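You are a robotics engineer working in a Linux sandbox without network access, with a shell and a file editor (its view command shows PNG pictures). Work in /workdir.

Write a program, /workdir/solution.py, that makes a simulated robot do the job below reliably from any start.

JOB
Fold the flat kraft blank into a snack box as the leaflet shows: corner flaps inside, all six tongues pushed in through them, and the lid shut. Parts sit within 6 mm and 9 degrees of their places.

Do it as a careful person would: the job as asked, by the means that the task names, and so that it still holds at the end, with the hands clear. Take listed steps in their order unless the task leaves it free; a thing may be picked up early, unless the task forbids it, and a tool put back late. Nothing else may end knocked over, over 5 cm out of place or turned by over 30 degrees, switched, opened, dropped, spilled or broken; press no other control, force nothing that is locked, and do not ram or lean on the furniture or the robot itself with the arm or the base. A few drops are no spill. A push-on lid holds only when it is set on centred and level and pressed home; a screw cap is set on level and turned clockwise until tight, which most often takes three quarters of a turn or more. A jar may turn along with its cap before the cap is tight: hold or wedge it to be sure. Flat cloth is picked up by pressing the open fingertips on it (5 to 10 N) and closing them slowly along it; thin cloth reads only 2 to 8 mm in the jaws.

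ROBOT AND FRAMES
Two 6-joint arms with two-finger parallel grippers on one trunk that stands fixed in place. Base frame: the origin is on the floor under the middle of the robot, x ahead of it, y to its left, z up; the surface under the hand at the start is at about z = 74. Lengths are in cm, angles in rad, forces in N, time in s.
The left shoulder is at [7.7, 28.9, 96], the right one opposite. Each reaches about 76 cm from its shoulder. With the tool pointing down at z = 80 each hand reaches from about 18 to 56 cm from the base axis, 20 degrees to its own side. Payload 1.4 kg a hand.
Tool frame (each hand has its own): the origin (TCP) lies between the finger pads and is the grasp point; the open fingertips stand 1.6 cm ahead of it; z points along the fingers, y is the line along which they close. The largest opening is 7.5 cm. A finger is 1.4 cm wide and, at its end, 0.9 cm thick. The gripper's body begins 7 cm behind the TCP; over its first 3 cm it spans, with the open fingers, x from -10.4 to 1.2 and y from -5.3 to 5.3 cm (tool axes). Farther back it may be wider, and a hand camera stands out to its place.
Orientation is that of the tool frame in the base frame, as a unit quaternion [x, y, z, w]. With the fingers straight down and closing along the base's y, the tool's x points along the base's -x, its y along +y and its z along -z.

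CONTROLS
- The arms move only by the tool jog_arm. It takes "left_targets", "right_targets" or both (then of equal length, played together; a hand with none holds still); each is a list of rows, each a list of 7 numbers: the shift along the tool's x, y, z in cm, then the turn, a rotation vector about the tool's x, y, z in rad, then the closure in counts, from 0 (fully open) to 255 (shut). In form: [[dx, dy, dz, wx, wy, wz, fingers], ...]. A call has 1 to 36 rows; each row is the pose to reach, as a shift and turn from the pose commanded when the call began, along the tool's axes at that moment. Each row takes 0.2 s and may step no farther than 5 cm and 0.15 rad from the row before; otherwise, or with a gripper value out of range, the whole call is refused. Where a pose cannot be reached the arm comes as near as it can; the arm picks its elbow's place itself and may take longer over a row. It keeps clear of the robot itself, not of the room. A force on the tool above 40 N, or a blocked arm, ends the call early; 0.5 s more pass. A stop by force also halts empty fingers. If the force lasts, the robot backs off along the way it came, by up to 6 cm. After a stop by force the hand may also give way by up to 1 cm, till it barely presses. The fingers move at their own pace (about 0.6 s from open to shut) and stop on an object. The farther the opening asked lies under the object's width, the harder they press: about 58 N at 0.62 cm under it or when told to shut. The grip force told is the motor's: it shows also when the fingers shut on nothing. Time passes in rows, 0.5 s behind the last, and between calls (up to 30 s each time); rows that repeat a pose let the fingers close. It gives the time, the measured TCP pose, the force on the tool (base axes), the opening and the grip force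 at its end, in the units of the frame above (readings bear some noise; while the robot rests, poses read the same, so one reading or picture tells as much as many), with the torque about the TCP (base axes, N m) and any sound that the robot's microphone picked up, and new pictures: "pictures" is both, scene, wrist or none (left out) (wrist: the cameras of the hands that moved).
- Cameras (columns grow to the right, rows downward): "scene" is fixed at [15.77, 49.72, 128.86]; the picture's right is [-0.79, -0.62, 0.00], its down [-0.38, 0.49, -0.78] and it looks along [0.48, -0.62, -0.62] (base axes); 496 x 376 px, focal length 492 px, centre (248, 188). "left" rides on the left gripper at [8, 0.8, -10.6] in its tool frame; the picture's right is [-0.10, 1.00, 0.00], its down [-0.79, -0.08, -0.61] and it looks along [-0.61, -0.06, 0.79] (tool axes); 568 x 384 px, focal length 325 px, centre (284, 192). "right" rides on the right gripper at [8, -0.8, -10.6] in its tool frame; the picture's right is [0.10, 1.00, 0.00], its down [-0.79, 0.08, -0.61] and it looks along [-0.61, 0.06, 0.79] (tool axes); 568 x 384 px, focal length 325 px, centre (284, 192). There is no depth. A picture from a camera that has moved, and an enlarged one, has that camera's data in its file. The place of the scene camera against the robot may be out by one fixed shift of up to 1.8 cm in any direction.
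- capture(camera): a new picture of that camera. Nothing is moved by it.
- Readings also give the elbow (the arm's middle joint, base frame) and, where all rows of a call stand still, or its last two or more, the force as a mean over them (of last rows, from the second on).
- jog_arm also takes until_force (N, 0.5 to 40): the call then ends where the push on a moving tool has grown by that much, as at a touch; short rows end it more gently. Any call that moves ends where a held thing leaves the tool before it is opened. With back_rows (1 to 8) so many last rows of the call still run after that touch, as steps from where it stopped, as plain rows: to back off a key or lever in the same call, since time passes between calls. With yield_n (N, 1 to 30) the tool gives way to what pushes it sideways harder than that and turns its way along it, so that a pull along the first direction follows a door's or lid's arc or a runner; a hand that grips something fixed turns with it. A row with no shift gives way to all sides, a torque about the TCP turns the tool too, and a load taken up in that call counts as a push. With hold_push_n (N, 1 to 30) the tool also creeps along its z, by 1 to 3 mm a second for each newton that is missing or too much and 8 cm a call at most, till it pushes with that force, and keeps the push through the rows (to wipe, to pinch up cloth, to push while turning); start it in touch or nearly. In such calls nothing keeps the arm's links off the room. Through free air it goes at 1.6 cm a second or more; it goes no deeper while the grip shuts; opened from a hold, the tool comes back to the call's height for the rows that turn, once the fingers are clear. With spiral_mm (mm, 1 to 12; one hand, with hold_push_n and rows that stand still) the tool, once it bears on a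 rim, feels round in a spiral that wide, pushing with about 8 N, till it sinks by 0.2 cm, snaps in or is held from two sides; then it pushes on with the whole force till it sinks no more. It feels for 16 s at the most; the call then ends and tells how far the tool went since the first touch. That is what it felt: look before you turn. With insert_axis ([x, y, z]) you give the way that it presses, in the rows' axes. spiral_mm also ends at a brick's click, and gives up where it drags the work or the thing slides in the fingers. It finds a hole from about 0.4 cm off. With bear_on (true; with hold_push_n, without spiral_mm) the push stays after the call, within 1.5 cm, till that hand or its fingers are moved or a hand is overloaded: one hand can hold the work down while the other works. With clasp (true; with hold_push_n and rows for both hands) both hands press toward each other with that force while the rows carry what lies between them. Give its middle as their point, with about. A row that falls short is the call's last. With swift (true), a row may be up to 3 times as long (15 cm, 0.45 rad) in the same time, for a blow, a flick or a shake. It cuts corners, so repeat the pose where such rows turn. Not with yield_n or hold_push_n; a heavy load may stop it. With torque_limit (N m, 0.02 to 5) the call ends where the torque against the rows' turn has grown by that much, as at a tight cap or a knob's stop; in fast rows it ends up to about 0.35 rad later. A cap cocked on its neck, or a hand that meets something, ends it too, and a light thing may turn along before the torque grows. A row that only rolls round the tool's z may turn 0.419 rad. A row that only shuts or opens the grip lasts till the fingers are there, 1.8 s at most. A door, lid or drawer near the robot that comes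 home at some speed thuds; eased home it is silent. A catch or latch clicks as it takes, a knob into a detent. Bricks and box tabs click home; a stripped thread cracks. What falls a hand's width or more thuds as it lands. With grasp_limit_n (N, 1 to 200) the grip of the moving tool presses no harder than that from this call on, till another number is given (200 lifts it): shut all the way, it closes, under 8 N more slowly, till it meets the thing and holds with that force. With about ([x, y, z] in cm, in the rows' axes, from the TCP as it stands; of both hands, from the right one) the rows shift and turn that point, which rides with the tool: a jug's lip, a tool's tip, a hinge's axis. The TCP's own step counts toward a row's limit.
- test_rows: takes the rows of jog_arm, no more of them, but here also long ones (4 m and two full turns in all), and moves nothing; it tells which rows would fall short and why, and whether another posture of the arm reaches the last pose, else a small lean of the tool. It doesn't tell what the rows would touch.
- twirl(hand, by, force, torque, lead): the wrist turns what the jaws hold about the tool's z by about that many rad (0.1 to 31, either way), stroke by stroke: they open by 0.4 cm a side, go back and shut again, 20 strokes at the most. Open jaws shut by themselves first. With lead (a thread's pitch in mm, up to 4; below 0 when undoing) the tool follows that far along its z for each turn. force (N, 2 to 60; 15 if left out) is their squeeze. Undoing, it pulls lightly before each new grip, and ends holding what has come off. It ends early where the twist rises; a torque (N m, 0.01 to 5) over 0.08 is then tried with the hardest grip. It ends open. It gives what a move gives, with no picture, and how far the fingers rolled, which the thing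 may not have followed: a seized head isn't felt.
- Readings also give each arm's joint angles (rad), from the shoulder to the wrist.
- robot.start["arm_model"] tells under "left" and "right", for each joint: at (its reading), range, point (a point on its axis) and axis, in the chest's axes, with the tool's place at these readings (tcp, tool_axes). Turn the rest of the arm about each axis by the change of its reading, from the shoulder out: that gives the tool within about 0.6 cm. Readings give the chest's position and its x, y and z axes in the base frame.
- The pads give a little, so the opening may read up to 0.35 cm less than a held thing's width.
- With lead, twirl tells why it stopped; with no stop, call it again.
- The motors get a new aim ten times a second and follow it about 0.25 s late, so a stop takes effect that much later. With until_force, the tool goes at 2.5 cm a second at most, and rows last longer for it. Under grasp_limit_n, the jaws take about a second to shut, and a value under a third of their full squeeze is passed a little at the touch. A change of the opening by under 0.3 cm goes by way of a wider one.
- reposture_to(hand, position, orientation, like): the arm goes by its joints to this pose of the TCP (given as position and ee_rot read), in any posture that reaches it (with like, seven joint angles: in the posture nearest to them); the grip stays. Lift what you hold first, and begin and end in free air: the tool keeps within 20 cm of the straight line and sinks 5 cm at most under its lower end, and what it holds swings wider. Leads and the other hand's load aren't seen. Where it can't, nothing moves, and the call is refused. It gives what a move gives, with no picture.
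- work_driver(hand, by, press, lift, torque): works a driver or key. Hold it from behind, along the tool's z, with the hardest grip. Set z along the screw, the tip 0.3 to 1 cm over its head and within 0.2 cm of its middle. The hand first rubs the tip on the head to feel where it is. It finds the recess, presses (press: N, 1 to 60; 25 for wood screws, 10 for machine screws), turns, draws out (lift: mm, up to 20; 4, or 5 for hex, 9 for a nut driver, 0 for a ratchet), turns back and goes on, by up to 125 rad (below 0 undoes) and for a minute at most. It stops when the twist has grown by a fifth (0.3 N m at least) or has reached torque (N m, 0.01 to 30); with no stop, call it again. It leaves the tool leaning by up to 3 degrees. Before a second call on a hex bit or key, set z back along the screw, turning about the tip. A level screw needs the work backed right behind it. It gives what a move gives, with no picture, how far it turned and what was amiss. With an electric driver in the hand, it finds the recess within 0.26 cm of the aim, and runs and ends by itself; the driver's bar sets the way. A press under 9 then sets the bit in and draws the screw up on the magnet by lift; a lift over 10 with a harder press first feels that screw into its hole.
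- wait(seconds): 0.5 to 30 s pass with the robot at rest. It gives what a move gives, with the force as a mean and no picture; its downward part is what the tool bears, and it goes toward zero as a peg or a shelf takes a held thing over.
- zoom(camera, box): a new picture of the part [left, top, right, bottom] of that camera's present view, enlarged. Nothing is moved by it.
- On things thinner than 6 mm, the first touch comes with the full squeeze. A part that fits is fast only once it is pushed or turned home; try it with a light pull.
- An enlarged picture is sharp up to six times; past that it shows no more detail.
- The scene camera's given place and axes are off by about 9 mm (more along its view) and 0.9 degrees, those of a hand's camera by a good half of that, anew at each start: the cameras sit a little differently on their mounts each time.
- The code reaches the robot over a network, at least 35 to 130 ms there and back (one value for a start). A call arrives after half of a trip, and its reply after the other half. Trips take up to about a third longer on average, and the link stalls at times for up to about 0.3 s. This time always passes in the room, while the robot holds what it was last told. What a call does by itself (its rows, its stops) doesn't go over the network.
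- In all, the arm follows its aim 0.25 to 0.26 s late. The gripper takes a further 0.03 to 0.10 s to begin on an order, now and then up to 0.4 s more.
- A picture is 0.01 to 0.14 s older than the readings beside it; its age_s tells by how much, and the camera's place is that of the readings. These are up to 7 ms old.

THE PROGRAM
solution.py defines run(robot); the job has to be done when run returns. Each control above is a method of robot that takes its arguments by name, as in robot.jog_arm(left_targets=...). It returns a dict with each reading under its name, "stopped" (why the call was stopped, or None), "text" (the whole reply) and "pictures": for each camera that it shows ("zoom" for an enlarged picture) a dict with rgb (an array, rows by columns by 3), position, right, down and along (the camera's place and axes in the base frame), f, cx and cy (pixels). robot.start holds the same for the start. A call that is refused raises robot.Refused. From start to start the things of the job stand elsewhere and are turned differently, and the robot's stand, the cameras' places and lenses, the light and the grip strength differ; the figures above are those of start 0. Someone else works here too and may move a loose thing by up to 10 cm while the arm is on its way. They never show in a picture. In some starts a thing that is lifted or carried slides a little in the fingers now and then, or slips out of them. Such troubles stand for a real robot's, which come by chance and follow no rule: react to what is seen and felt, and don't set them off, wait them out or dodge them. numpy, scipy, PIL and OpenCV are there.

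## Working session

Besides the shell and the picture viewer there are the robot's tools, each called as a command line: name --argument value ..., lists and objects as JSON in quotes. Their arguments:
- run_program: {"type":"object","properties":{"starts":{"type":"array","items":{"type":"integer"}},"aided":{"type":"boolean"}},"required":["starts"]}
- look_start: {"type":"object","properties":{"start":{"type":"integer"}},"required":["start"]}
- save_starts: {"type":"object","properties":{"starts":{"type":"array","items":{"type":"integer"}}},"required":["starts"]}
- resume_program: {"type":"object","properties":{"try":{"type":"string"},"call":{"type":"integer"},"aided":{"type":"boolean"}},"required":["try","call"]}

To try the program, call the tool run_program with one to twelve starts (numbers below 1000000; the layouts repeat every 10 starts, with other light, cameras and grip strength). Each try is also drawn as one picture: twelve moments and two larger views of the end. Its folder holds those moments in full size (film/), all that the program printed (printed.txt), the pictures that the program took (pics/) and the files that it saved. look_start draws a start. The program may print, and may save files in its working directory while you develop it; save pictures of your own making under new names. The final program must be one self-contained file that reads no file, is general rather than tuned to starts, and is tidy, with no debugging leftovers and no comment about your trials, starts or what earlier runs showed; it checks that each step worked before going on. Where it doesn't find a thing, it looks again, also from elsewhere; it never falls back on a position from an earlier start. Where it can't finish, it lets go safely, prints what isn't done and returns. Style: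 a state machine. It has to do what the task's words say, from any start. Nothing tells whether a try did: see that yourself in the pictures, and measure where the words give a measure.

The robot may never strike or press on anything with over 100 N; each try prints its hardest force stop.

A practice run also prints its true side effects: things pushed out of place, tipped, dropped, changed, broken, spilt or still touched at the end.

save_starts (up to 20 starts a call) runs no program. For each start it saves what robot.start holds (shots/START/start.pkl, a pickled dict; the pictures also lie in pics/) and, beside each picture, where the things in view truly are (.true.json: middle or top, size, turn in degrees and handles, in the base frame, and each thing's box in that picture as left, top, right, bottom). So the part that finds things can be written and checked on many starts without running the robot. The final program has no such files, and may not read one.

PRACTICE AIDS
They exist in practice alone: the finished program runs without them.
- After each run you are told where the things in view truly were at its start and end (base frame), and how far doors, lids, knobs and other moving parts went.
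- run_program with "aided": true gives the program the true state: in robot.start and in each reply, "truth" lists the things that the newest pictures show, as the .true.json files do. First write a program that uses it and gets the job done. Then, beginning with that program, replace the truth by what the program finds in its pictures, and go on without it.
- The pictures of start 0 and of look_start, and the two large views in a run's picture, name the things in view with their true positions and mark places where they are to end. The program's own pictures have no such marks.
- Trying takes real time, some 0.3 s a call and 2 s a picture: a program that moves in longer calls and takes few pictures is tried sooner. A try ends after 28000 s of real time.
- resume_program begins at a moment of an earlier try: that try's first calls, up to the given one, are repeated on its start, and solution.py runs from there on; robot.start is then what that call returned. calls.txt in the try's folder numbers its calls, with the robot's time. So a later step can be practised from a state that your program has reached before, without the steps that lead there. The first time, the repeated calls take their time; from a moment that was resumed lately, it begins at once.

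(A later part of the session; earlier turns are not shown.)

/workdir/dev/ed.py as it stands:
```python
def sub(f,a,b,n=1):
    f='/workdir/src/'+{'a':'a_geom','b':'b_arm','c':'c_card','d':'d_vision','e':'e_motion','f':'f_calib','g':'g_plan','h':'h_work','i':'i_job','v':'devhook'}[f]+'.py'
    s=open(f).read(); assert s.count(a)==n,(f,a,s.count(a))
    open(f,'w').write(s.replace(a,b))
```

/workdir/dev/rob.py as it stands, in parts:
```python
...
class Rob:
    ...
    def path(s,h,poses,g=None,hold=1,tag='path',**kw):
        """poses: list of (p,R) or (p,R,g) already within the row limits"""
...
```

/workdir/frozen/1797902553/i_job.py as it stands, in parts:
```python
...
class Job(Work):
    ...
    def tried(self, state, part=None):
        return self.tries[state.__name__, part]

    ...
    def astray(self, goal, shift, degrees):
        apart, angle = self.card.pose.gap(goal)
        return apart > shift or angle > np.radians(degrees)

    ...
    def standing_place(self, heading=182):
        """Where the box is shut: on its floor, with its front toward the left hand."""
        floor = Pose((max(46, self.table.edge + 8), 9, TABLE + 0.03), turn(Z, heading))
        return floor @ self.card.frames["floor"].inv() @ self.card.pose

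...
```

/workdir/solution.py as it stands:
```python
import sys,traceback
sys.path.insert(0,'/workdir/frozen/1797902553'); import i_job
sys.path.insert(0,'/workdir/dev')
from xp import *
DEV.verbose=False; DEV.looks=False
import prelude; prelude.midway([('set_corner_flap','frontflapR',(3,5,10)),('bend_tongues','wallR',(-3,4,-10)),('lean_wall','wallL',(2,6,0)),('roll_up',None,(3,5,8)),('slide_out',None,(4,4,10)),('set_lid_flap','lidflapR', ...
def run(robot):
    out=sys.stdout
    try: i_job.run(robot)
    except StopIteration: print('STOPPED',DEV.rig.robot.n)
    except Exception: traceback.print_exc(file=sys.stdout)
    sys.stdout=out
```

```bash
cd /workdir && grep -E "MIDWAY|TROUBLE|RESULT|FINAL" runs/085_*/log.txt | cut -c1-220
```

```text
runs/085_start110/log.txt:MIDWAY ('lean_wall', 'wallL', (2, 6, 0))
runs/085_start110/log.txt:MIDWAY moved [ 2.08  5.95 -0.01]
runs/085_start110/log.txt:RESULT None
runs/085_start110/log.txt:FINAL OK floor=89 front=89 lid=91 lip=83 wallL=90 frontflapL=90 backflapL=90 skirtL=90 lidflapL=92 fronttongueL=68? backtongueL=66? lidtongueL=35 wallR=90 frontflapR=90 backflapR=90 skirtR=90 li
runs/085_start111/log.txt:MIDWAY ('set_lid_flap', 'lidflapR', (0, -6, -8))
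runs/085_start111/log.txt:MIDWAY moved [-0.09 -6.82  0.  ]
runs/085_start111/log.txt:TROUBLE 652 the fingers do not catch the card's edge < set_lid_flap set_upright fold lift catch
runs/085_start111/log.txt:TROUBLE 667 the card is not to be seen < look_again survey
runs/085_start111/log.txt:RESULT None
runs/085_start111/log.txt:FINAL OK floor=89 front=89 lid=91 lip=84 wallL=90 frontflapL=90 backflapL=90 skirtL=91 lidflapL=92 fronttongueL=66? backtongueL=67? lidtongueL=32 wallR=90 frontflapR=90 backflapR=90 skirtR=90 li
runs/085_start112/log.txt:MIDWAY ('bend_tongues', 'wallL', (0, 7, 0))
runs/085_start112/log.txt:MIDWAY moved [0.24 6.92 0.01]
runs/085_start112/log.txt:TROUBLE 342 the card is not where it was < bend_tongues crease sight
runs/085_start112/log.txt:RESULT None
runs/085_start112/log.txt:FINAL OK floor=89 front=89 lid=91 lip=84 wallL=90 frontflapL=90? backflapL=90 skirtL=91 lidflapL=92 fronttongueL=71 backtongueL=66? lidtongueL=31 wallR=90 frontflapR=90 backflapR=90 skirtR=90 li
runs/085_start113/log.txt:TROUBLE 253 the card is not where it was < bend_tongues crease sight
runs/085_start113/log.txt:MIDWAY ('shut_lid', None, (3, -5, 10))
runs/085_start113/log.txt:MIDWAY moved [ 3.54 -4.75 -0.03]
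runs/085_start113/log.txt:TROUBLE 780 the left hand has no way to reach the card < shut_lid choose
runs/085_start113/log.txt:TROUBLE 793 the left hand has no way to reach the card < shut_lid choose
runs/085_start113/log.txt:TROUBLE 806 the left hand has no way to reach the card < shut_lid choose
runs/085_start113/log.txt:TROUBLE 819 the left hand has no way to reach the card < shut_lid choose
runs/085_start113/log.txt:TROUBLE 833 the left hand has no way to reach the card < shut_lid choose
runs/085_start113/log.txt:TROUBLE 846 the left hand has no way to reach the card < shut_lid choose
runs/085_start113/log.txt:TROUBLE 859 the left hand has no way to reach the card < shut_lid choose
runs/085_start113/log.txt:TROUBLE 873 the left hand has no way to reach the card < shut_lid choose
runs/085_start113/log.txt:RESULT shut lid
runs/085_start113/log.txt:FINAL BAD lid,lidtongueL floor=88 front=88 lid=-0 lip=83 wallL=90 frontflapL=90 backflapL=90 skirtL=90 lidflapL=93 fronttongueL=66 backtongueL=67 lidtongueL=49 wallR=90 frontflapR=90 backflapR=9
runs/085_start114/log.txt:MIDWAY ('bend_tongues', 'wallR', (-3, 4, -10))
runs/085_start114/log.txt:MIDWAY moved [-2.64  4.04  0.02]
runs/085_start114/log.txt:TROUBLE 280 the card is not where it was < bend_tongues crease sight
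runs/085_start114/log.txt:RESULT None
runs/085_start114/log.txt:FINAL OK floor=89 front=89 lid=91 lip=84 wallL=90 frontflapL=90 backflapL=90 skirtL=91 lidflapL=92 fronttongueL=72 backtongueL=67? lidtongueL=37 wallR=90 frontflapR=90 backflapR=89 skirtR=90 lid
runs/085_start115/log.txt:MIDWAY ('slide_out', None, (4, 4, 10))
runs/085_start115/log.txt:MIDWAY moved [ 3.83  5.23 -0.01]
runs/085_start115/log.txt:RESULT None
runs/085_start115/log.txt:FINAL OK floor=89 front=89 lid=91 lip=84 wallL=90 frontflapL=90? backflapL=90 skirtL=90 lidflapL=92 fronttongueL=70 backtongueL=68? lidtongueL=40 wallR=90 frontflapR=90 backflapR=90 skirtR=88 li
runs/085_start116/log.txt:MIDWAY ('stand_up', None, (0, 5, -10))
runs/085_start116/log.txt:MIDWAY moved [-0.02  3.92  0.  ]
runs/085_start116/log.txt:RESULT None
runs/085_start116/log.txt:FINAL OK floor=89 front=89 lid=91 lip=83 wallL=90 frontflapL=90 backflapL=90 skirtL=90 lidflapL=92 fronttongueL=70? backtongueL=62? lidtongueL=33 wallR=90 frontflapR=90 backflapR=90 skirtR=85 li
runs/085_start117/log.txt:MIDWAY ('push_lid_tongue', 'lidtongueR', (2, 5, 8))
runs/085_start117/log.txt:MIDWAY moved [ 1.95  5.74 -0.  ]
runs/085_start117/log.txt:TROUBLE 803 the card is not where it was < push_lid_tongue poke sight
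runs/085_start117/log.txt:RESULT None
runs/085_start117/log.txt:FINAL OK floor=89 front=89 lid=91 lip=83 wallL=90 frontflapL=90? backflapL=90 skirtL=90 lidflapL=92 fronttongueL=62 backtongueL=67? lidtongueL=32 wallR=90 frontflapR=90 backflapR=90 skirtR=90 li
runs/085_start118/log.txt:MIDWAY ('set_corner_flap', 'frontflapR', (3, 5, 10))
runs/085_start118/log.txt:MIDWAY moved [ 2.91  4.48 -0.04]
runs/085_start118/log.txt:TROUBLE 224 the fingers do not catch the card's edge < set_corner_flap set_upright fold lift catch
runs/085_start118/log.txt:RESULT None
runs/085_start118/log.txt:FINAL OK floor=89 front=89 lid=91 lip=83 wallL=90 frontflapL=90? backflapL=90 skirtL=86 lidflapL=91 fronttongueL=60 backtongueL=71? lidtongueL=34 wallR=90 frontflapR=90 backflapR=90 skirtR=90 li
runs/085_start119/log.txt:MIDWAY ('roll_up', None, (3, 5, 8))
runs/085_start119/log.txt:MIDWAY moved [ 2.89  4.87 -0.  ]
runs/085_start119/log.txt:TROUBLE 424 the front wall does not rise < roll_up
runs/085_start119/log.txt:RESULT None
runs/085_start119/log.txt:FINAL OK floor=89 front=89 lid=91 lip=83 wallL=90 frontflapL=90? backflapL=90 skirtL=91 lidflapL=92 fronttongueL=66 backtongueL=74? lidtongueL=34 wallR=90 frontflapR=90 backflapR=90 skirtR=90 li
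```

```bash
cd /workdir && wc -l src/* && cat src/i_job.py
```

```text
      0 src/__pycache__
     89 src/a_geom.py
    104 src/b_arm.py
    158 src/c_card.py
    262 src/d_vision.py
     94 src/devhook.py
    195 src/e_motion.py
    103 src/f_calib.py
    226 src/g_plan.py
    602 src/h_work.py
    463 src/i_job.py
   2296 totalwc: src/__pycache__: Is a directory
```

```bash
cd /workdir && ls src; cat src/i_job.py | head -480
```

```text
__pycache__
a_geom.py
b_arm.py
c_card.py
d_vision.py
devhook.py
e_motion.py
f_calib.py
g_plan.py
h_work.py
i_job.py
from h_work import *  # DEV

# ---------------------------------------------------------------- the job


CORNER_FLAPS = ("frontflapL", "frontflapR", "backflapL", "backflapR")
WALL_TONGUES = ("fronttongue", "backtongue")
BENT = (62, 70)  # The angles within which a wall's tongue is left.
MOST_TRIES, MOST_TROUBLES = 9, 14


class Job(Work):
    """The state machine. Each state works at one part and ends with a look; the card as then seen tells the next."""

    def __init__(self, rig):
        super().__init__(rig, Card(Pose((50, -3, TABLE + 0.03)), AS_CUT), np.zeros((0, 3)))
        self.table, self.found, self.unsure = None, False, False
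        self.tries, self.misses, self.troubles, self.aims = Counter(), Counter(), 0, {}

    def run(self):
        """Gives what is not done, or None."""
        while True:
            state, part = self.next_state()
            if state is None:
                return None
            step = " ".join(filter(None, (state.__name__.replace("_", " "), part)))
            if self.tried(state, part) >= MOST_TRIES or self.troubles >= MOST_TROUBLES:
                return step
            DEV.state(self, state, part)  # DEV
            self.tries[state.__name__, part] += 1
            try:
                state(part)
                self.waver *= state == self.look_again
            except (Trouble, ValueError, IndexError) as trouble:  # The latter arise where pictures show too little.
                DEV.trouble(self, trouble)  # DEV
                print(f"{step}: {trouble}")
                self.troubles, self.waver, self.unsure = self.troubles + 1, self.waver + 1, True
                self.worked.update({part} & set(PANELS))
                self.release()

    def tried(self, state, part=None):
        return self.tries[state.__name__, part]

    def release(self):
        """Stop pushing, let go, and draw both hands back from the card."""
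        for hand in self.rig.hands:
            with suppress(Trouble):
                self.rig.press(hand, 0 * Z)
        for hand in self.rig.hands:
            if np.linalg.norm(card_skin(self.card, hand.pose.p) - hand.pose.p, axis=1).min() < 2.5:
                with suppress(Trouble):
                    self.rig.grip(hand, max(hand.gap, 1.5))
                    self.withdraw(hand)
            with suppress(Trouble):
                self.rig.move(hand, hand.target.shifted(2 * Z))

    def finish(self):
        for hand in self.rig.hands:
            with suppress(Trouble):
                self.park(hand)

    # Which state comes next.

    def next_state(self):
        if self.table is None:
            return (self.calibrate if self.found else self.find), None
        if self.unsure:
            return self.look_again, None
        if self.bent:
            return self.check_tongue, self.bent[0]
        if self.card.upright():
            return self.next_while_upright()
        if min(self.card.angles["floor"], self.card.angles["front"]) < 75:
            return self.next_while_open()
        return self.next_while_on_back()

    def outside(self, state, part, low, high, angle=None):
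        """Whether a part's angle calls for a state. The bounds widen a little with each further try."""
        slack = 0.5 * max(self.tried(state, part) - 1, 0)
        return not low - slack <= (self.card.angles[part] if angle is None else angle) <= high + slack

    def astray(self, goal, shift, degrees):
        apart, angle = self.card.pose.gap(goal)
        return apart > shift or angle > np.radians(degrees)

    def next_while_open(self):
        angles = self.card.angles
        begun = any(angles[flap] > 30 for flap in CORNER_FLAPS)
        if angles["floor"] < 10 and self.astray(self.folding_place(), *((2.5, 9) if begun else (1.2, 4))):
            return self.place, None
        for flap in CORNER_FLAPS:
            if self.outside(self.set_corner_flap, flap, 77, 95):
                return self.set_corner_flap, flap
        for side in "RL":
            if any(self.outside(self.bend_tongues, "wall" + side, *BENT, angles[end + side]) for end in WALL_TONGUES):
                return self.bend_tongues, "wall" + side
            if self.outside(self.lean_wall, "wall" + side, 50, 67):
                return self.lean_wall, "wall" + side
        return self.roll_up, None

    def next_while_on_back(self):
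        angles = self.card.angles
        for wall in ("wallL", "wallR"):
            if angles[wall] < (70 if self.tried(self.slide_out) else 79):
                return self.shut_wall, wall
        if angles["lidtongueL"] < 20 and angles["lidtongueR"] < 20:
            if not self.tried(self.slide_out) or self.astray(self.lid_place(), 2.5, 9):
                return self.slide_out, None
            for skirt in ("skirtR", "skirtL"):
                if self.outside(self.set_skirt, skirt, 85, 91.5):
                    return self.set_skirt, skirt
            for side in "RL":
                if self.outside(self.set_lid_flap, "lidflap" + side, max(89, angles["skirt" + side] + 0.5), 94):
                    return self.set_lid_flap, "lidflap" + side
        for tongue in ("lidtongueR", "lidtongueL"):
            if self.outside(self.push_lid_tongue, tongue, 28, 75):
                return self.push_lid_tongue, tongue
        return self.stand_up, None

    def next_while_upright(self):
        if self.card.angles["lid"] < 25 and not self.tried(self.shut_lid):
            if self.astray(self.standing_place(), 2.5, 7):
                return self.tuck_flap, "frontflapR"
            for flap in ("frontflapR", "frontflapL"):
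                if not self.tried(self.tuck_flap, flap) or self.outside(self.tuck_flap, flap, 0, 97):
                    return self.tuck_flap, flap
        if self.card.angles["lid"] < 84:
            return self.shut_lid, None
        if not self.tried(self.press_rim, "lip"):
            return self.press_rim, "lip"
        for rim in ("lip", "skirtL", "skirtR"):
            if DEV.rims and not self.tried(self.press_rim, rim): return self.press_rim, rim  # DEV
            if self.outside(self.press_rim, rim, 81, 180):
                return self.press_rim, rim
        return None, None

    def folding_place(self):
        """Where the box is folded: lid toward the robot, back wall on the table, room on both sides."""
        x = max(self.table.edge + 11, np.clip(self.table.edge + 13.8, 48.5, 52))
        return Pose((x, max(self.lid_place().p[1], np.interp(x, (49, 52.5), (-3, 7))), TABLE + 0.03), turn(Z, 90))

    def lid_place(self):
        """Where the lid is folded: all of it on the table."""
        y = np.clip(self.table.low[:, 1].max(initial=-99) + 22.3, -3, 9)
        return Pose((max(39, self.table.edge + 3.1) + PARTS["lip"][1][1], y, TABLE + 0.03), turn(Z, 90))

    def standing_place(self, heading=182):
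        """Where the box is shut: on its floor, with its front toward the left hand."""
        floor = Pose((max(46, self.table.edge + 8), 9, TABLE + 0.03), turn(Z, heading))
        return floor @ self.card.frames["floor"].inv() @ self.card.pose

    # The states.

    def find(self, _):
        """Find the blank: with the fixed camera, then with the arms out of its way, then with each hand's."""
        rig, attempt = self.rig, (self.tried(self.find) - 1) % 4
        for hand in rig.hands if attempt else ():
            self.stand_aside(hand)
        if attempt > 1:
            self.go(rig.hands[attempt - 2], self.overlook(rig.hands[attempt - 2]))
        fit = find_card(self.card, rig.view(rig.hands[attempt - 2]) if attempt > 1 else rig.scene(), 180 if attempt else 60)
        DEV.note("found", fit.support(), fit.card.pose.p)  # DEV
        if fit.share() > 0.72 and fit.support()[0] > 200:
            self.card, self.found = fit.card, True
            self.things = leaning_board(self.card.pose.p[0] + 13)

    def calibrate(self, _):
        """Look at the blank from many sides to learn where the hands truly are, and map the table."""
        rig, self.found = self.rig, False
        calibration = Calibration(rig.hands, self.card)
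        for hand in rig.hands:
            self.stand_aside(hand)
        for hand in rig.hands:
            for pose in self.vantages(hand, 10):
                with suppress(Trouble):
                    self.go(hand, pose)
                    calibration.add_sight(hand, rig.view(hand))
            self.stand_aside(hand)
            if calibration.count(hand) < 8:
                raise Trouble(f"the {hand.name} camera does not see the blank stay in its place")
        self.card = self.seen = calibration.card
        self.go(rig.left, self.overlook(rig.left))
        self.sight(rig.left)
        self.table = Table(self.card, calibration.views())
        self.things, self.unsure = self.table.things, False

    def look_again(self, _):
        """Find out how the card lies after a trouble. If the hands' cameras failed to, the fixed one looks first."""
        if self.tried(self.look_again) > 1:
            for hand in self.rig.hands:
                self.stand_aside(hand)
            scene = self.rig.scene()
            self.card = max((find_card(card, scene, 180) for card in (self.card, self.seen)), key=Fit.merit).card
        self.survey("back", [name for name in PANELS if self.card.angles[name] != self.seen.angles[name]])
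        self.unsure, self.tries["look_again", None] = False, 0

    def place(self, _):
        self.survey("back", [self.drag(self.folding_place()), "lid"])

    def set_corner_flap(self, flap):
        _, point, way, _ = PARTS[flap]
        self.set_upright(flap, 86, (152, 81), PARTS[flap][0], (-2 * way[0], max(point[1], -7.6)), "floor")

    def bend_tongues(self, wall):
        """Raise a side wall and bend its tongues in."""
        side, hand = wall[-1], self.hand_at(wall)
        tongues = [end + side for end in WALL_TONGUES if not BENT[0] <= self.card.angles[end + side] <= BENT[1]]
        other, pin_at = self.rig.other(hand), (-2.5 * SIDES[side], 0)
        clamps = [tongue_clamp(hand, self.card.folded(**{wall: angle}), end + side, bend)
                  for end in WALL_TONGUES for angle, bend in ((93, 57), (80, 26))]
        if self.card.angles[wall] < 69:
            self.fold(wall, 138, 77, "floor", pin_at, clamps)
        else:
            self.pin(other, [self.card], "floor", pin_at, [(touch.pose(), ONE_FINGER) for touch in clamps])
        for tongue in tongues:
            miss = np.clip(65 - self.card.angles[tongue], -6, 6) if self.card.angles[tongue] > 45 else 0
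            self.aims[tongue] = np.clip(self.aims.get(tongue, 36) + 0.7 * miss, 28, 44)
            self.crease(tongue, HOLDS[self.misses[tongue] % len(HOLDS)], self.aims[tongue])
        self.unpin(other)
        self.survey(wall, [wall])

    def check_tongue(self, tongue):
        """Measure a tongue that has been bent. A lip that has dropped shows that neither of the lid's tongues holds."""
        if tongue.startswith("lid") and self.card.angles["lip"] < 75:
            self.card = self.seen = self.card.folded(lidtongueL=0, lidtongueR=0)
        else:
            self.gauge(tongue)
        self.misses[tongue] += self.card.angles[tongue] < 55
        self.bent.remove(tongue)

    def lean_wall(self, wall):
        """Leave a side wall leaning outward, for the corner flaps to pass its tongues."""
        self.set_upright(wall, 60, (125, 47), "floor", (-2.5 * SIDES[wall[-1]], 0), wall)

    def roll_up(self, _):
        """Lift the front wall and roll it over, so that the floor rises too and the box lies on its back wall."""
        rig, card = self.rig, self.card
        cards = ([card.folded(front=front) for front in np.linspace(card.angles["front"], 90, 8)]
                 + [card.folded(front=90, floor=floor) for floor in np.linspace(card.angles["floor"], 90, 7)[1:]])
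        roller, side = (rig.left, "L") if card.pose.p[1] > -1 else (rig.right, "R")
        holder, sign = rig.other(roller), roller.model.side
        lifts = [(Lift(roller, cards, "front", along, dip, (-lean, -lean / 2, 0, 0), 88, 1.5), 0.05 * lean)
                 for along, dip, lean in product((0, 2 * sign), (60, 70), (12, 16, 20, 24))]
        lift = self.pick(roller, [(lift, lift.stations, cost) for lift, cost in lifts], self.alone(roller))
        point, back = (sign, np.clip(card.pose.p[0] - self.table.edge - 0.5, 9.5, 11.3)), card.pose.R[:, 1]
        leaving = [Touch(cards[-1], card.at("back", point) + share * (6 * back + 5 * Z), Z,
                         ride=turn(card.pose.R[:, 0], 22 * share)) for share in (0.3, 0.6, 1)]
        axes = self.pin(holder, [card, cards[-1]], "back", point, [(touch.pose(), SHUT) for touch in lift.stations],
                        choices=grid(holder, range(-50, 16, 10), (35, 40, 45, 50), range(60, 121, 10)), leaving=leaving)
        self.lift(roller, lift, 2)
        if (roller.pose.p - roller.target.p) @ lift.out < -0.7:
            self.worked.add("front")
            raise Trouble("the front wall does not rise")
        for touch in lift.over:
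            roller.push = -(2.5 + 3.5 * touch.normal[2] ** 2) * touch.normal
            self.follow(roller, [touch], step=0.7)
            DEV.note("roll", touch.card.angles["floor"], roller.pose.p - roller.target.p)  # DEV
        self.seat(roller)
        DEV.note("rolled", roller.pose.p - roller.target.p, holder.pose.p - holder.target.p)  # DEV
        DEV.truth("rolled", "floor", "front", "wallL", "wallR")  # DEV
        if roller.pose.p[2] > roller.target.p[2] + 0.6:
            roller.push = 0 * Z
            self.follow(roller, lift.over[::-1], step=0.7)
            self.worked.update(("floor", "front"))
            self.card = card.folded(floor=35, front=35)
            raise Trouble("the floor does not come upright")
        shift = self.shove(roller, holder)
        rig.press(holder, 0 * Z)
        rig.move(holder, *[touch.pose(axes).shifted(shift) for touch in leaving])
        self.park(holder)
        DEV.truth("unpinned", "floor", "front", "wallL", "wallR")  # DEV
        self.push_wall(side)

    def shove(self, roller, holder):
        """Slide the box in from the table's edge, over which its lid would tip it. Gives the shift."""
        rig, room, before = self.rig, self.card.pose.p[0] - self.table.edge, roller.pose.p
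        if room > 13.3:
            return np.zeros(3)
        roller.push, holder.push = -2.5 * Z, 2.5 * X - 6 * Z
        rig.play({hand: hand.line([hand.target.shifted((15 - room) * X)], 0.25) for hand in (roller, holder)}, 2)
        holder.push = -8 * Z
        rig.play({holder: [(holder.goal, SHUT)]}, 2)
        self.seat(roller)
        shift = (roller.pose.p - before)[0] * X
        self.card = self.card.moved(self.card.pose.shifted(shift))
        DEV.note("shoved", roller.pose.p - before, roller.pose.p - roller.target.p, holder.pose.p - holder.target.p)  # DEV
        DEV.truth("shoved", "floor", "front", "wallL", "wallR")  # DEV
        return shift

    def seat(self, roller):
        """Bear down on the rolled box until its floor and its front wall rest on the corner flaps."""
        self.rig.press(roller, 2 * self.card.pose.R[:, 1] - 6 * Z)
        self.rig.press(roller, -4 * Z)

    def wall_stroke(self, side, beside=None):
        wall, hand = "wall" + side, self.hand_at(side)
        stations = [bearing(self.card.folded(**{wall: angle}), wall, on_panel(wall, 0, 1.3))
                    for angle in np.linspace(self.card.angles[wall], 83, 3)]
        return stations, self.choose(hand, stations, *from_the_side(hand), beside)

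    def push_wall(self, side):
        """While the other hand bears on the front wall, shut a side wall so that its tongues enter the flaps."""
        rig, hand = self.rig, self.hand_at(side)
        stations, axes = self.wall_stroke(side)
        self.go(hand, stations[0].pose(axes).shifted(2 * stations[0].normal))
        self.follow(hand, stations, axes, 0.4, 1)
        rig.press(hand, -1.5 * stations[-1].normal)
        DEV.truth("door", "floor", "front", "wall" + side, "frontflap" + side, "backflap" + side)  # DEV
        rig.press(hand, 0 * Z)
        self.withdraw(hand)
        self.unpin(rig.other(hand))
        self.survey("front", ["floor", "front", "wall" + side])

    def shut_wall(self, wall):
        side, hand = wall[-1], self.hand_at(wall)
        stations, axes = self.wall_stroke(side, self.alone(hand))
        self.pin(self.rig.other(hand), [self.card], "front", on_panel("front", 0, 3.5),
                 [(touch.pose(axes), SHUT) for touch in stations], 5)
        self.push_wall(side)

    def slide_out(self, _):
        """Squeeze both side walls home, and slide the box away until the whole lid lies on the table."""
        self.clasp(glide(self.card.pose, self.lid_place(), 17, 1))
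        self.survey("lid", ["wallL", "wallR"])

    def set_skirt(self, skirt):
        """Once the lip's flap stands beside the skirt, the lip is pinned flat to keep that flap out of the way."""
        base, y = ("lip", 25.3) if self.card.angles["lidflap" + skirt[-1]] > 45 else ("lid", 19)
        self.set_upright(skirt, 88, (149.5, 85), base, (-2.5 * SIDES[skirt[-1]], y), "lid")

    def set_lid_flap(self, flap):
        self.set_upright(flap, 92, (161.5, 88.5), "lip", (-2 * SIDES[flap[-1]], 25.3), "lid")

    def set_upright(self, name, rest, first_aims, base, pin_at, focus):
        """Lay a panel over, or bend it back, so that it stays at the rest angle.

        The first aims tell how far to go in each case. Each miss corrects the aim for the next try."""
        back = bool(self.card.angles[name] > rest)
        aim = self.aims.get((name, back), first_aims[back])
        (self.lean_out if back else self.fold)(name, aim, rest, base, pin_at)
        self.unpin(self.rig.other(self.hand_at(name)))
        self.survey(focus, [name, "lip" if focus == "lid" else "front"])
        if self.card.angles[name] > 40:
            self.aims[name, back] = min(aim + np.clip(rest - self.card.angles[name], -10, 10) / (1 if back else 0.8), 174)

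    def hold_lip(self, side):
        """Take the lip with the hand of the other side and hold it upright, its flaps inside the skirts.

        A lip that lies on the table is first brought within reach by tipping the box at a skirt."""
        rig, card, hand, skirt = self.rig, self.card, self.hand_at(side), "skirt" + side
        holder, tilt = rig.other(hand), 12 * (card.angles["lip"] < 30)
        tipped = [card.moved(hinge(card.creases["floor"][0], card.pose.R[:, 0], angle) @ card.pose)
                  for angle in np.linspace(tilt, 0, 6)]
        cards = [state.folded(lip=angle)
                 for state, angle in zip(tipped, np.linspace(min(card.angles["lip"] + 32, 90.5), 90.5, 6))]
        beside = [(tongue_poke(hand, cards[-1], "lidtongue" + side, POKE).pose(), OPEN)]
        self.park(holder)
        if tilt:
            self.pinch(hand, *self.pinch_stroke(hand, tipped[::-1], skirt, -2, 1.2, 2, slants=(-45, 45)), 15)
            beside.append((hand.target, 2))
        else:
            self.park(hand)
        stations, axes = self.pinch_stroke(holder, cards, "lip", -3 * SIDES[side], 1.3, 5.5 if tilt else 3.5, beside,
                                           range(-45, 46, 5))
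        self.pinch(holder, stations[:1], axes, 25)
        DEV.truth("taken", "lip", "lidflapL", "lidflapR", "skirtL", "skirtR"); DEV.shot(self)  # DEV
        if tilt:
            self.let_go(hand)
        self.follow(holder, stations[1:], axes, 0.5, 1)
        rig.press(holder, -2 * Z)

    def push_lid_tongue(self, tongue):
        holder = self.rig.other(self.hand_at(tongue))
        self.hold_lip(tongue[-1])
        self.poke(tongue)
        self.rig.press(holder, 0 * Z)
        self.let_go(holder)
        self.survey("lid", ["lip"])

    def stand_up(self, _):
        """Take a skirt and tip the box on its lower edge from its back onto its floor, swinging it to suit the wrist."""
        card, hand, swing = self.card.folded(skirtR=90.5), self.rig.left, 70
        edge, end = card.creases["floor"][0], card.moved(self.standing_place(90 + swing)).creases["floor"][0]
        cards = [card.moved(hinge(edge, Z, swing * t).shifted(t * (end - edge))
                            @ hinge(edge, card.pose.R[:, 0], card.angles["floor"] * t) @ card.pose)
                 for t in np.linspace(0, 1, 13)]
        cards.append(cards[-1].moved(cards[-1].pose.shifted(cards[-1].pose.R[:, 2])))
        self.park(self.rig.right)
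        self.pinch(hand, *self.pinch_stroke(hand, cards, "skirtR", -1, 1.4, 2, slants=range(30, 56, 5)), 20)
        DEV.truth("stood", "lid", "lip", "skirtL", "skirtR"); DEV.shot(self, (-20, -50, 15))  # DEV
        self.rig.grip(hand, 2)
        self.rig.move(hand, hand.target.shifted(5 * self.card.pose.R[:, 2] + 1.5 * Z), step=0.7)
        self.survey("floor", ["lid"])

    def tuck_flap(self, flap):
        """Pinch a front flap against its side wall, for the tongue drags it inward on its way through.

        The fingers' wide side is kept raised, clear of the tongue. They also bring the box to its place."""
        hand, wall, card = self.rig.left, "wall" + flap[-1], self.card.folded(**{flap: 90})
        stations = [carry(card.moved(pose), wall, on_panel(wall, -0.5, 1), gap=4.5)
                    for pose in glide(card.pose, self.standing_place(), 4, 1)]
        choices = pinch_axes(wall, range(-50, 51, 5))
        self.park(self.rig.right)
        self.pinch(hand, stations, self.choose(hand, stations, choices[choices[:, :2, 0] @ PARTS[wall][2] < 0]), 12)
        DEV.truth("tucked", wall, flap, "fronttongue" + flap[-1], hand=hand); DEV.shot(self)  # DEV
        self.let_go(hand)
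        self.survey("floor", [flap])

    def shut_lid(self, _):
        """Straddle the ridge between lid and lip, and bear it down along its arc, which also holds the box in place."""
        rig, card = self.rig, self.card
        hand, across = rig.left, card.pose.R[:, 0]
        cards = [card.folded(lid=angle) for angle in np.linspace(card.angles["lid"], 90, 10)]
        stations = [Touch(state, state.creases["lip"][0], gap=2, lead=(0, 0, -0.9), without=("lid", "lip"),
                          ride=turn(across, np.interp(state.angles["lid"], (0, 90), (-25, 10)))) for state in cards]
        self.stand_aside(rig.right)
        axes = self.choose(hand, stations, np.array([turn(card.pose.R[:, 2], lean) @ aim(-Z, x=way * across)
                                                     for lean in range(-40, 41, 5) for way in (1, -1)]))
        self.go(hand, stations[0].pose(axes).backed(3), 2)
        self.follow(hand, stations[:1], axes, 0.5)
        DEV.truth("on", "lid", "lip"); DEV.shot(self, (-20, -50, 15))  # DEV
        self.follow(hand, stations[1:], axes, 0.6)
        rig.press(hand, -7 * Z)
        DEV.truth("pressed", "lid", "lip", "skirtL", "skirtR", "lidtongueL", "lidtongueR")  # DEV
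        rig.press(hand, 0 * Z)
        self.withdraw(hand)
        self.survey("lid", ["lid"])

    def press_rim(self, name):
        """Press the lip against the front wall, so that the lid's tongues come free of the side walls,
        or press back a skirt that its tongue has pushed outward."""
        rig, card, hand = self.rig, self.card, self.rig.left
        point = on_panel(name, -2 if name == "lip" else 1.5, 0.7)
        stations = [bearing(card.folded(**{name: angle}), name, point) for angle in (84, 90)]
        normal = stations[0].normal
        before = Touch(card, stations[0].point + 1.5 * normal, normal)
        axes = self.choose(hand, stations + [before],
                           grid(hand, range(-135, 1, 15), range(15, 86, 10), range(-120, 121, 30)),
                           lambda R: R[:, :, 2] @ normal, self.alone(hand), free=True)
        self.pin(rig.right, [card], "lid", (-2 if name == "lip" else -2 * SIDES[name[-1]], 18),
                 [(touch.pose(axes), SHUT) for touch in stations])
        self.go(hand, before.pose(axes))
        self.follow(hand, stations[:1], axes, 0.4, 1)
        for force in (2, 4.5, 1, 4.5, 0):
            rig.press(hand, -force * normal)
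            rig.call("wait", seconds=1)
        DEV.shot(self, (-20, -50, 15))  # DEV
        self.follow(hand, [before], axes, 0.7)
        self.withdraw(hand)
        self.unpin(rig.right)
        DEV.truth("rimmed", "lid", "lip", "skirtL", "skirtR", "lidtongueL", "lidtongueR")  # DEV
        self.survey("lid", ["lid", name])


def run(robot):
    job = DEV.begin(robot) if DEV.resume else None  # DEV
    job = job or DEV.begin(robot, Job(Rig(robot)))  # DEV
    if not job:  # DEV
        job = Job(Rig(robot))  # DEDENT
    undone = job.run()
    job.finish()
    print(f"Not done: {undone}, and the steps after it." if undone else "The box is folded and shut.")
    DEV.end(job)  # DEV
```

```bash
cd /workdir && tail -n 80 runs/085_start113/log.txt | cut -c1-260
```

```text
   poke 40 [-0.15 -0.22  0.21] [-0.14 -0.06 -0.25]
   poke 55 [-0.19 -0.13  0.16] [-0.14 -0.08 -0.27]
   poke 69 [-0.14 -0.1   0.11] [-0.11 -0.09 -0.26]
  SEEN 655 t=938 (1133, 1204) [63.1  8.7] 89.4 lip=83 backflapR=92(89) skirtR=90 lidtongueR=38(42)
STATE 655 check_tongue lidtongueR t=938 cpu=62
   gauge lidtongueR 38 14.37
   GAUGE lidtongueR 36.5 42.5
STATE 659 push_lid_tongue lidtongueL t=944 cpu=63
   sight (678, 701) [ 0.18  0.04 -0.05] 86.4 90.0
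   poke 0 [-0.12  0.18  0.16] [-0.36  0.25 -0.4 ]
   poke 20 [-0.18  0.4   0.24] [-0.35  0.2  -0.36]
   poke 40 [-0.13  0.29  0.15] [-0.36  0.23 -0.37]
   poke 55 [-0.14  0.22  0.12] [-0.36  0.27 -0.38]
   poke 69 [-0.14  0.18  0.03] [-0.37  0.25 -0.38]
  SEEN 702 t=1002 (1112, 1182) [62.8  8.8] 89.7 lip=83 skirtL=90 lidtongueL=38(50) backflapR=92(89) lidtongueR=37(42)
STATE 702 check_tongue lidtongueL t=1002 cpu=65
   gauge lidtongueL 46 16.31
   GAUGE lidtongueL 44.5 49.7
STATE 706 stand_up  t=1007 cpu=66
  SEEN 721 t=1033 (681, 752) [44.1  4.4] 159.5 backflapL=92(89) lidtongueL=44(49) backflapR=92(89) lidtongueR=37(42)
STATE 721 tuck_flap frontflapR t=1033 cpu=68
  SEEN 735 t=1056 (687, 846) [46.3  3.9] -178.0 frontflapL=104(89) backflapL=90? lidtongueL=44(49) backflapR=90 lidtongueR=36(42)
STATE 735 tuck_flap frontflapL t=1056 cpu=74
  SEEN 750 t=1082 (649, 826) [46.4  3.6] -177.3 wallL=90? lidtongueL=44(49) lidflapR=90(93) lidtongueR=36(42)
MIDWAY ('shut_lid', None, (3, -5, 10))
  SEEN 764 t=1108 (804, 966) [50.  -1.2] -167.0 lidtongueL=44(49) lidflapR=90(93) lidtongueR=36(42)
MIDWAY moved [ 3.54 -4.75 -0.03]
STATE 764 shut_lid  t=1108 cpu=87
  SEEN 779 t=1137 (821, 1017) [49.9 -1.1] -167.0 lid=1 lidtongueL=44(49) lidflapR=90(93) lidtongueR=36(42)
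STATE 779 shut_lid  t=1137 cpu=94
   choose L (39, 44, 37) inf/inf
TROUBLE 780 the left hand has no way to reach the card < shut_lid choose
shut lid: the left hand has no way to reach the card
STATE 784 look_again  t=1142 cpu=94
  SEEN 792 t=1155 (934, 1107) [50.  -1.1] -166.9 lidtongueL=45(49) lidflapR=90(93) lidtongueR=36(42)
STATE 792 shut_lid  t=1155 cpu=101
   choose L (39, 45, 37) inf/inf
TROUBLE 793 the left hand has no way to reach the card < shut_lid choose
shut lid: the left hand has no way to reach the card
STATE 797 look_again  t=1161 cpu=101
  SEEN 805 t=1176 (923, 1088) [50.  -1.1] -166.8 lidtongueL=45(49) lidflapR=90(93) lidtongueR=37(42)
STATE 805 shut_lid  t=1176 cpu=108
   choose L (39, 45, 37) inf/inf
TROUBLE 806 the left hand has no way to reach the card < shut_lid choose
shut lid: the left hand has no way to reach the card
STATE 810 look_again  t=1181 cpu=108
  SEEN 818 t=1197 (914, 1090) [50.  -1.1] -166.8 lidflapL=90(93) lidtongueL=45(49) lidflapR=90(93) lidtongueR=37(42)
STATE 818 shut_lid  t=1197 cpu=117
   choose L (39, 45, 37) inf/inf
TROUBLE 819 the left hand has no way to reach the card < shut_lid choose
shut lid: the left hand has no way to reach the card
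STATE 823 look_again  t=1203 cpu=117
  SEEN 832 t=1219 (912, 1089) [50.  -1.3] -167.1 lidtongueL=45(49) lidflapR=90(93) lidtongueR=37(42)
STATE 832 shut_lid  t=1219 cpu=124
   choose L (39, 44, 37) inf/inf
TROUBLE 833 the left hand has no way to reach the card < shut_lid choose
shut lid: the left hand has no way to reach the card
STATE 837 look_again  t=1224 cpu=125
  SEEN 845 t=1240 (957, 1143) [50.1 -1.5] -167.1 lidflapL=93 lidtongueL=45(49) lidflapR=90(93) lidtongueR=37(42)
STATE 845 shut_lid  t=1240 cpu=133
   choose L (40, 44, 36) inf/inf
TROUBLE 846 the left hand has no way to reach the card < shut_lid choose
shut lid: the left hand has no way to reach the card
STATE 850 look_again  t=1248 cpu=133
  SEEN 858 t=1255 (1018, 1159) [50.1 -1.3] -167.1 lidtongueL=45(49) lidtongueR=37(42)
STATE 858 shut_lid  t=1255 cpu=134
   choose L (39, 44, 37) inf/inf
TROUBLE 859 the left hand has no way to reach the card < shut_lid choose
shut lid: the left hand has no way to reach the card
STATE 863 look_again  t=1260 cpu=134
  SEEN 872 t=1276 (826, 1001) [50.1 -1.2] -166.9 lidtongueL=45(49) lidtongueR=37(42)
STATE 872 shut_lid  t=1276 cpu=141
   choose L (39, 44, 37) inf/inf
TROUBLE 873 the left hand has no way to reach the card < shut_lid choose
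shut lid: the left hand has no way to reach the card
STATE 877 look_again  t=1283 cpu=141
  SEEN 885 t=1297 (833, 986) [50.1 -1.3] -167.0 lidtongueL=45(49) lidflapR=90(93) lidtongueR=37(42)
RESULT shut lid
END 887 t=1303 cpu=148
FINAL BAD lid,lidtongueL floor=88 front=88 lid=-0 lip=83 wallL=90 frontflapL=90 backflapL=90 skirtL=90 lidflapL=93 fronttongueL=66 backtongueL=67 lidtongueL=49 wallR=90 frontflapR=90 backflapR=90 skirtR=91 lidflapR=93 fronttongueR=67 backtongueR=66 lidtongueR=
```

```bash
cd /workdir && python3 - <<'E'
import sys; sys.path.insert(0,'dev')
from ed import sub
sub('i','''        if self.card.angles["lid"] < 25 and not self.tried(self.shut_lid):
            if self.astray(self.standing_place(), 2.5, 7):
                return self.tuck_flap, "frontflapR"
            for flap in ("frontflapR", "frontflapL"):
''','''        if self.card.angles["lid"] < 25:
            if self.astray(self.standing_place(), 2.5, 7):
                return self.tuck_flap, "frontflapR"
            for flap in () if self.tried(self.shut_lid) else ("frontflapR", "frontflapL"):
''')
E
cat dev/go.py; cat src/devhook.py; cat dev/lt.py; python3 dev/lt.py | tail -50
```

```text
"""Freeze src and write a dev solution.py.  usage: go.py [python statements run before the job]"""
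import sys,shutil,os,time
d='/workdir/frozen/%d'%time.time(); shutil.copytree('/workdir/src',d,ignore=shutil.ignore_patterns('__pycache__'))
open('/workdir/solution.py','w').write(f'''import sys,traceback
sys.path.insert(0,{d!r}); import i_job
sys.path.insert(0,'/workdir/dev')
from xp import *
DEV.verbose=False; DEV.looks=False
{chr(10).join(sys.argv[1:])}
def run(robot):
    out=sys.stdout
    try: i_job.run(robot)
    except StopIteration: print('STOPPED',DEV.rig.robot.n)
    except Exception: traceback.print_exc(file=sys.stdout)
    sys.stdout=out
''')
"""Development-only printing and checking against the truth."""
import numpy as np, time, pickle
class D:
    aided=True; fake=False; rig=None; shots=[]; verbose=True; looks=True; off=None; t0=time.time()
    def say(s,tag,hand,R,cost,worst):
        if s.verbose or worst>0.3:
            import xp; print(f'   {tag} {hand.name[0].upper()} {xp.aer(hand.model.side,R)} {cost:.1f}/{worst:.1f}')
    def note(s,tag,*v): print('  ',tag,*[np.round(x,2) if not isinstance(x,str) else x for x in v])
    def true(s,n=None):
        r=s.rig.robot; t=r.fresh(r.n if n is None else n)
        if 'back' in t: t['floor']=t.pop('back')
        return t
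    def truth(s,tag,*names,hand=None):
        if not s.looks or s.fake or not s.aided or (s.looks is not True and tag not in s.looks): return
        r=s.rig.robot; n=r.n+1; b=r.box
        for cam in ([hand.name,s.rig.other(hand).name,'scene'] if hand else ['scene','left','right']):
            s.rig.picture(cam); t=s.true(n); b=r.box
            if all(k in t for k in names): break
        print('  ',tag,*[f'{k}={t.get(k,"?")}' for k in names],f"box={b[0]['centre'][:2]} {b[0]['yaw']:.0f} t{b[0]['tilt']}" if b and b[1]>=n and not hand else '',f'gap={hand.opening} off={np.round(hand.pose.p-hand.target.p,2)}' if hand else '')
    def shot(s,w,eye=(-45,-10,30)):
        if s.fake:
            import viz; s.shots.append(viz.render(w.card,[(h.pose,h.gap) for h in w.rig.hands],eye,at=w.card.corners('back').mean(0)+[3,0,5]))
    def fitted(s,w,fit):
        import devkit; from a_geom import rotvec
        r=w.rig.robot; t=s.true(r.n-4); c=fit.card; F=c.frames['floor']
        show=[f"{n}={a:.0f}"+(f"({t[n]:.0f})" if n in t and abs(t[n]-a)>1.5 else '' if n in t else '?') for n,a in c.angles.items() if abs(a-w.card.angles[n])>2 or abs(t.get(n,a)-a)>2.5]
        print(f'  SEEN {r.n} t={time.time()-s.t0:.0f}',fit.support(),np.round(c.pose.p[:2],1),'%.1f'%np.degrees(np.arctan2(F.R[1,0],F.R[0,0])),*show)
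        devkit.save(f'seen_{r.n}.png',np.hstack([devkit.draw(v,c,1.2) for v in fit.views]))
        for v in fit.views: v.fields={}
        pickle.dump((w.card,[(v.rgb,v.f,v.centre,v.prior) for v in fit.views],t),open(f'seen_{r.n}.pkl','wb'))
    def sighted(s,w,hand,fit,error,free):
        import devkit
        print('   sight',fit.support(),np.round(error@hand.pose.p-hand.pose.p,2),*[round(fit.card.angles[n],1) for n in free])
        devkit.save(f'sight_{w.rig.robot.n}.png',devkit.draw(fit.views[0],fit.card,1.5))
    def table(s,t,wood,deep,pale,slope):
        import cv2
        im=np.zeros(wood.shape+(3,),'u1'); im[wood]=(150,110,60); im[deep]=(255,220,0); im[pale]=(200,200,255)
        im=cv2.resize(im[::-1,::-1],None,fx=2.4,fy=2.4,interpolation=0); uv=lambda x,y:(int((43.75-y)*4.8),int((81.75-x)*4.8))
        cv2.line(im,uv(t.edge,44),uv(t.edge,-44),(255,0,0)); cv2.line(im,uv(20,t.end),uv(90,t.end),(255,0,0)); cv2.line(im,uv(t.foot+44*slope,44),uv(t.foot-44*slope,-44),(255,0,0))
        for p in t.low: cv2.circle(im,uv(*p[:2]),1,(0,120,0),-1)
        s.map=im; cv2.imwrite('map.png',im[...,::-1])
        print(f'  TABLE edge {t.edge} end {t.end} foot {t.foot:.1f} slope {slope:.2f} low {len(t.low)} ymax {t.low[:,1].max(initial=-99)}')
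    resume=None; stop=None; patch=None; cpu0=0
    def begin(s,robot,job=None):
        import devkit,sys,os
        sys.stdout=open('log.txt','w',buffering=1); s.t0=time.time()
        if s.resume:
            job=pickle.load(open('/workdir/runs/%s/snap_%d.pkl'%s.resume,'rb')); job.__dict__.setdefault('worked',set()); job.__dict__.setdefault('waver',0); job.__dict__.setdefault('bent',[]); job.rig.robot=devkit.Proxy(robot,s.resume[1])
            if s.patch: s.patch(job)
        else: job.rig.robot=devkit.Proxy(robot)
        s.rig=job.rig; s.aided='truth' in robot.start
        return job
    def state(s,w,state,part):
        n=getattr(w.rig.robot,'n',0)
        if not s.fake: pickle.dump(w,open(f'snap_{n}.pkl','wb'))
        print(f'STATE {n} {state.__name__} {part or ""} t={time.time()-s.t0:.0f} cpu={time.process_time():.0f}')
        if s.stop and s.stop(w,state.__name__,part): raise StopIteration
    def trouble(s,w,e):
        import traceback
        print('TROUBLE',getattr(w.rig.robot,'n',0),str(e)[:200].replace('\n',' '),'<',' '.join(f.name for f in traceback.extract_tb(e.__traceback__)[1:]))
        if s.fake: raise StopIteration
    holds=None; dislike={}; rims=False
    def hold(s,tongue,hold,k):
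        if s.holds and k==0: hold=s.holds[np.random.default_rng().integers(len(s.holds))]
        print('   HOLD',tongue,hold,k); return hold
    def pretend(s,w):
        a=w.card.angles
        w.card=w.card.folded(**{k:v for k,v in dict(skirtL=87,skirtR=87,lidflapL=94,lidflapR=94,frontflapL=86,frontflapR=86,backflapL=86,backflapR=86).items() if a[k]>60})
        w.seen=w.card
    def gauged(s,w,tongue):
        print('   GAUGE',tongue,w.card.angles[tongue],s.true(w.rig.robot.n-12).get(tongue,'?'))
    def end(s,w):
        if s.fake: return
        r=w.rig.robot; pickle.dump(w,open(f'snap_{r.n}.pkl','wb')); n=r.n
        print(f'END {n} t={time.time()-s.t0:.0f} cpu={time.process_time():.0f}')
        if not s.aided: return
        import i_job as J
        w.rig.picture('scene')
        if w.card.upright():
            for h in w.rig.hands:
                for hd,dip,roll in ((-90,55,0),(-20,55,0),(-60,78,0)):
                    if all(k in s.true(n) for k in J.NAMES[1:]): break
                    try:
                        w.go(h,J.Touch(w.card,w.card.corners('lid').mean(0)-3*J.Z,lead=h.model.camera_in_hand()@(0,-6,28)).pose(J.held(h,hd,dip,roll))); w.rig.picture(h.name)
                    except J.Trouble: pass
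                w.park(h)
        t=s.true(n); old=s.true(0); want=lambda k:36 if 'lidtongue' in k else 65 if 'tongue' in k else 90
        bad=[k for k in J.NAMES[1:] if abs(old.get(k,0)-want(k))>9]
        print('FINAL','OK' if not bad else 'BAD '+','.join(bad),*[f"{k}={old.get(k,0):.0f}{'' if k in t else '?'}" for k in J.NAMES[1:]],r.box and (r.box[0]['centre'],r.box[0]['yaw'],r.box[0]['tilt']))
    def store(s,w,view,tag):
        if s.fake: return
        r=w.rig.robot
        pickle.dump((w.card,[(view.rgb,view.f,view.centre,view.prior)],s.true(r.n-8)),open(f'{tag}_{r.n}.pkl','wb'))
DEV=D()
import glob,re,sys
for d in sorted(sum((glob.glob('runs/'+p) for p in sys.argv[1:]),[])):
    try: L=open(d+'/log.txt').read().split('\n')
    except: continue
    fin=[l for l in L if l.startswith('FINAL')]
    if not fin: continue
    f=dict(re.findall(r'(\w+)=(\d+)',fin[0]))
    if 'lidtongueR' not in f: continue
    g={}
    for l in L:
        m=re.match(r'\s+GAUGE (lidtongue\w) (\S+) (\S+)',l)
        if m: g.setdefault(m[1],[]).append('%.0f/%s'%(float(m[2]),m[3]))
    un=[re.sub(r'lidtongue','lt',' '.join(re.findall(r'(?:lidtongue|skirt)\w=\S+',l))).replace('skirt','sk') for l in L if l.strip().startswith('unpoked')]
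    print(d[5:].replace('_start','/'),fin[0].split()[1],'R',*g.get('lidtongueR',''),'>',f['lidtongueR'],'sk',f['skirtR'],'| L',*g.get('lidtongueL',''),'>',f['lidtongueL'],'sk',f['skirtL'],'|',*un)
```

```bash
cd /workdir && python3 dev/lt.py '07*' '08*' | cut -c1-110 | tail -60; python3 dev/go.py "DEV.resume=('085_start113',779)"
```

```text
073/26 BAD R 36/48.4 > 37 sk 90 | L 34/41.4 > 35 sk 83 |Traceback (most recent call last):
  File "/workdir/dev/lt.py", line 14, in <module>
    print(d[5:].replace('_start','/'),fin[0].split()[1],'R',*g.get('lidtongueR',''),'>',f['lidtongueR'],'sk',f['skirtR'],'| L',*g.get('lidtongueL',''),'>',f['lidtongueL'],'sk',f['skirtL'],'|',*un)
                                                                                                                                                           ~^^^^^^^^^^^^^^
KeyError: 'lidtongueL'
```

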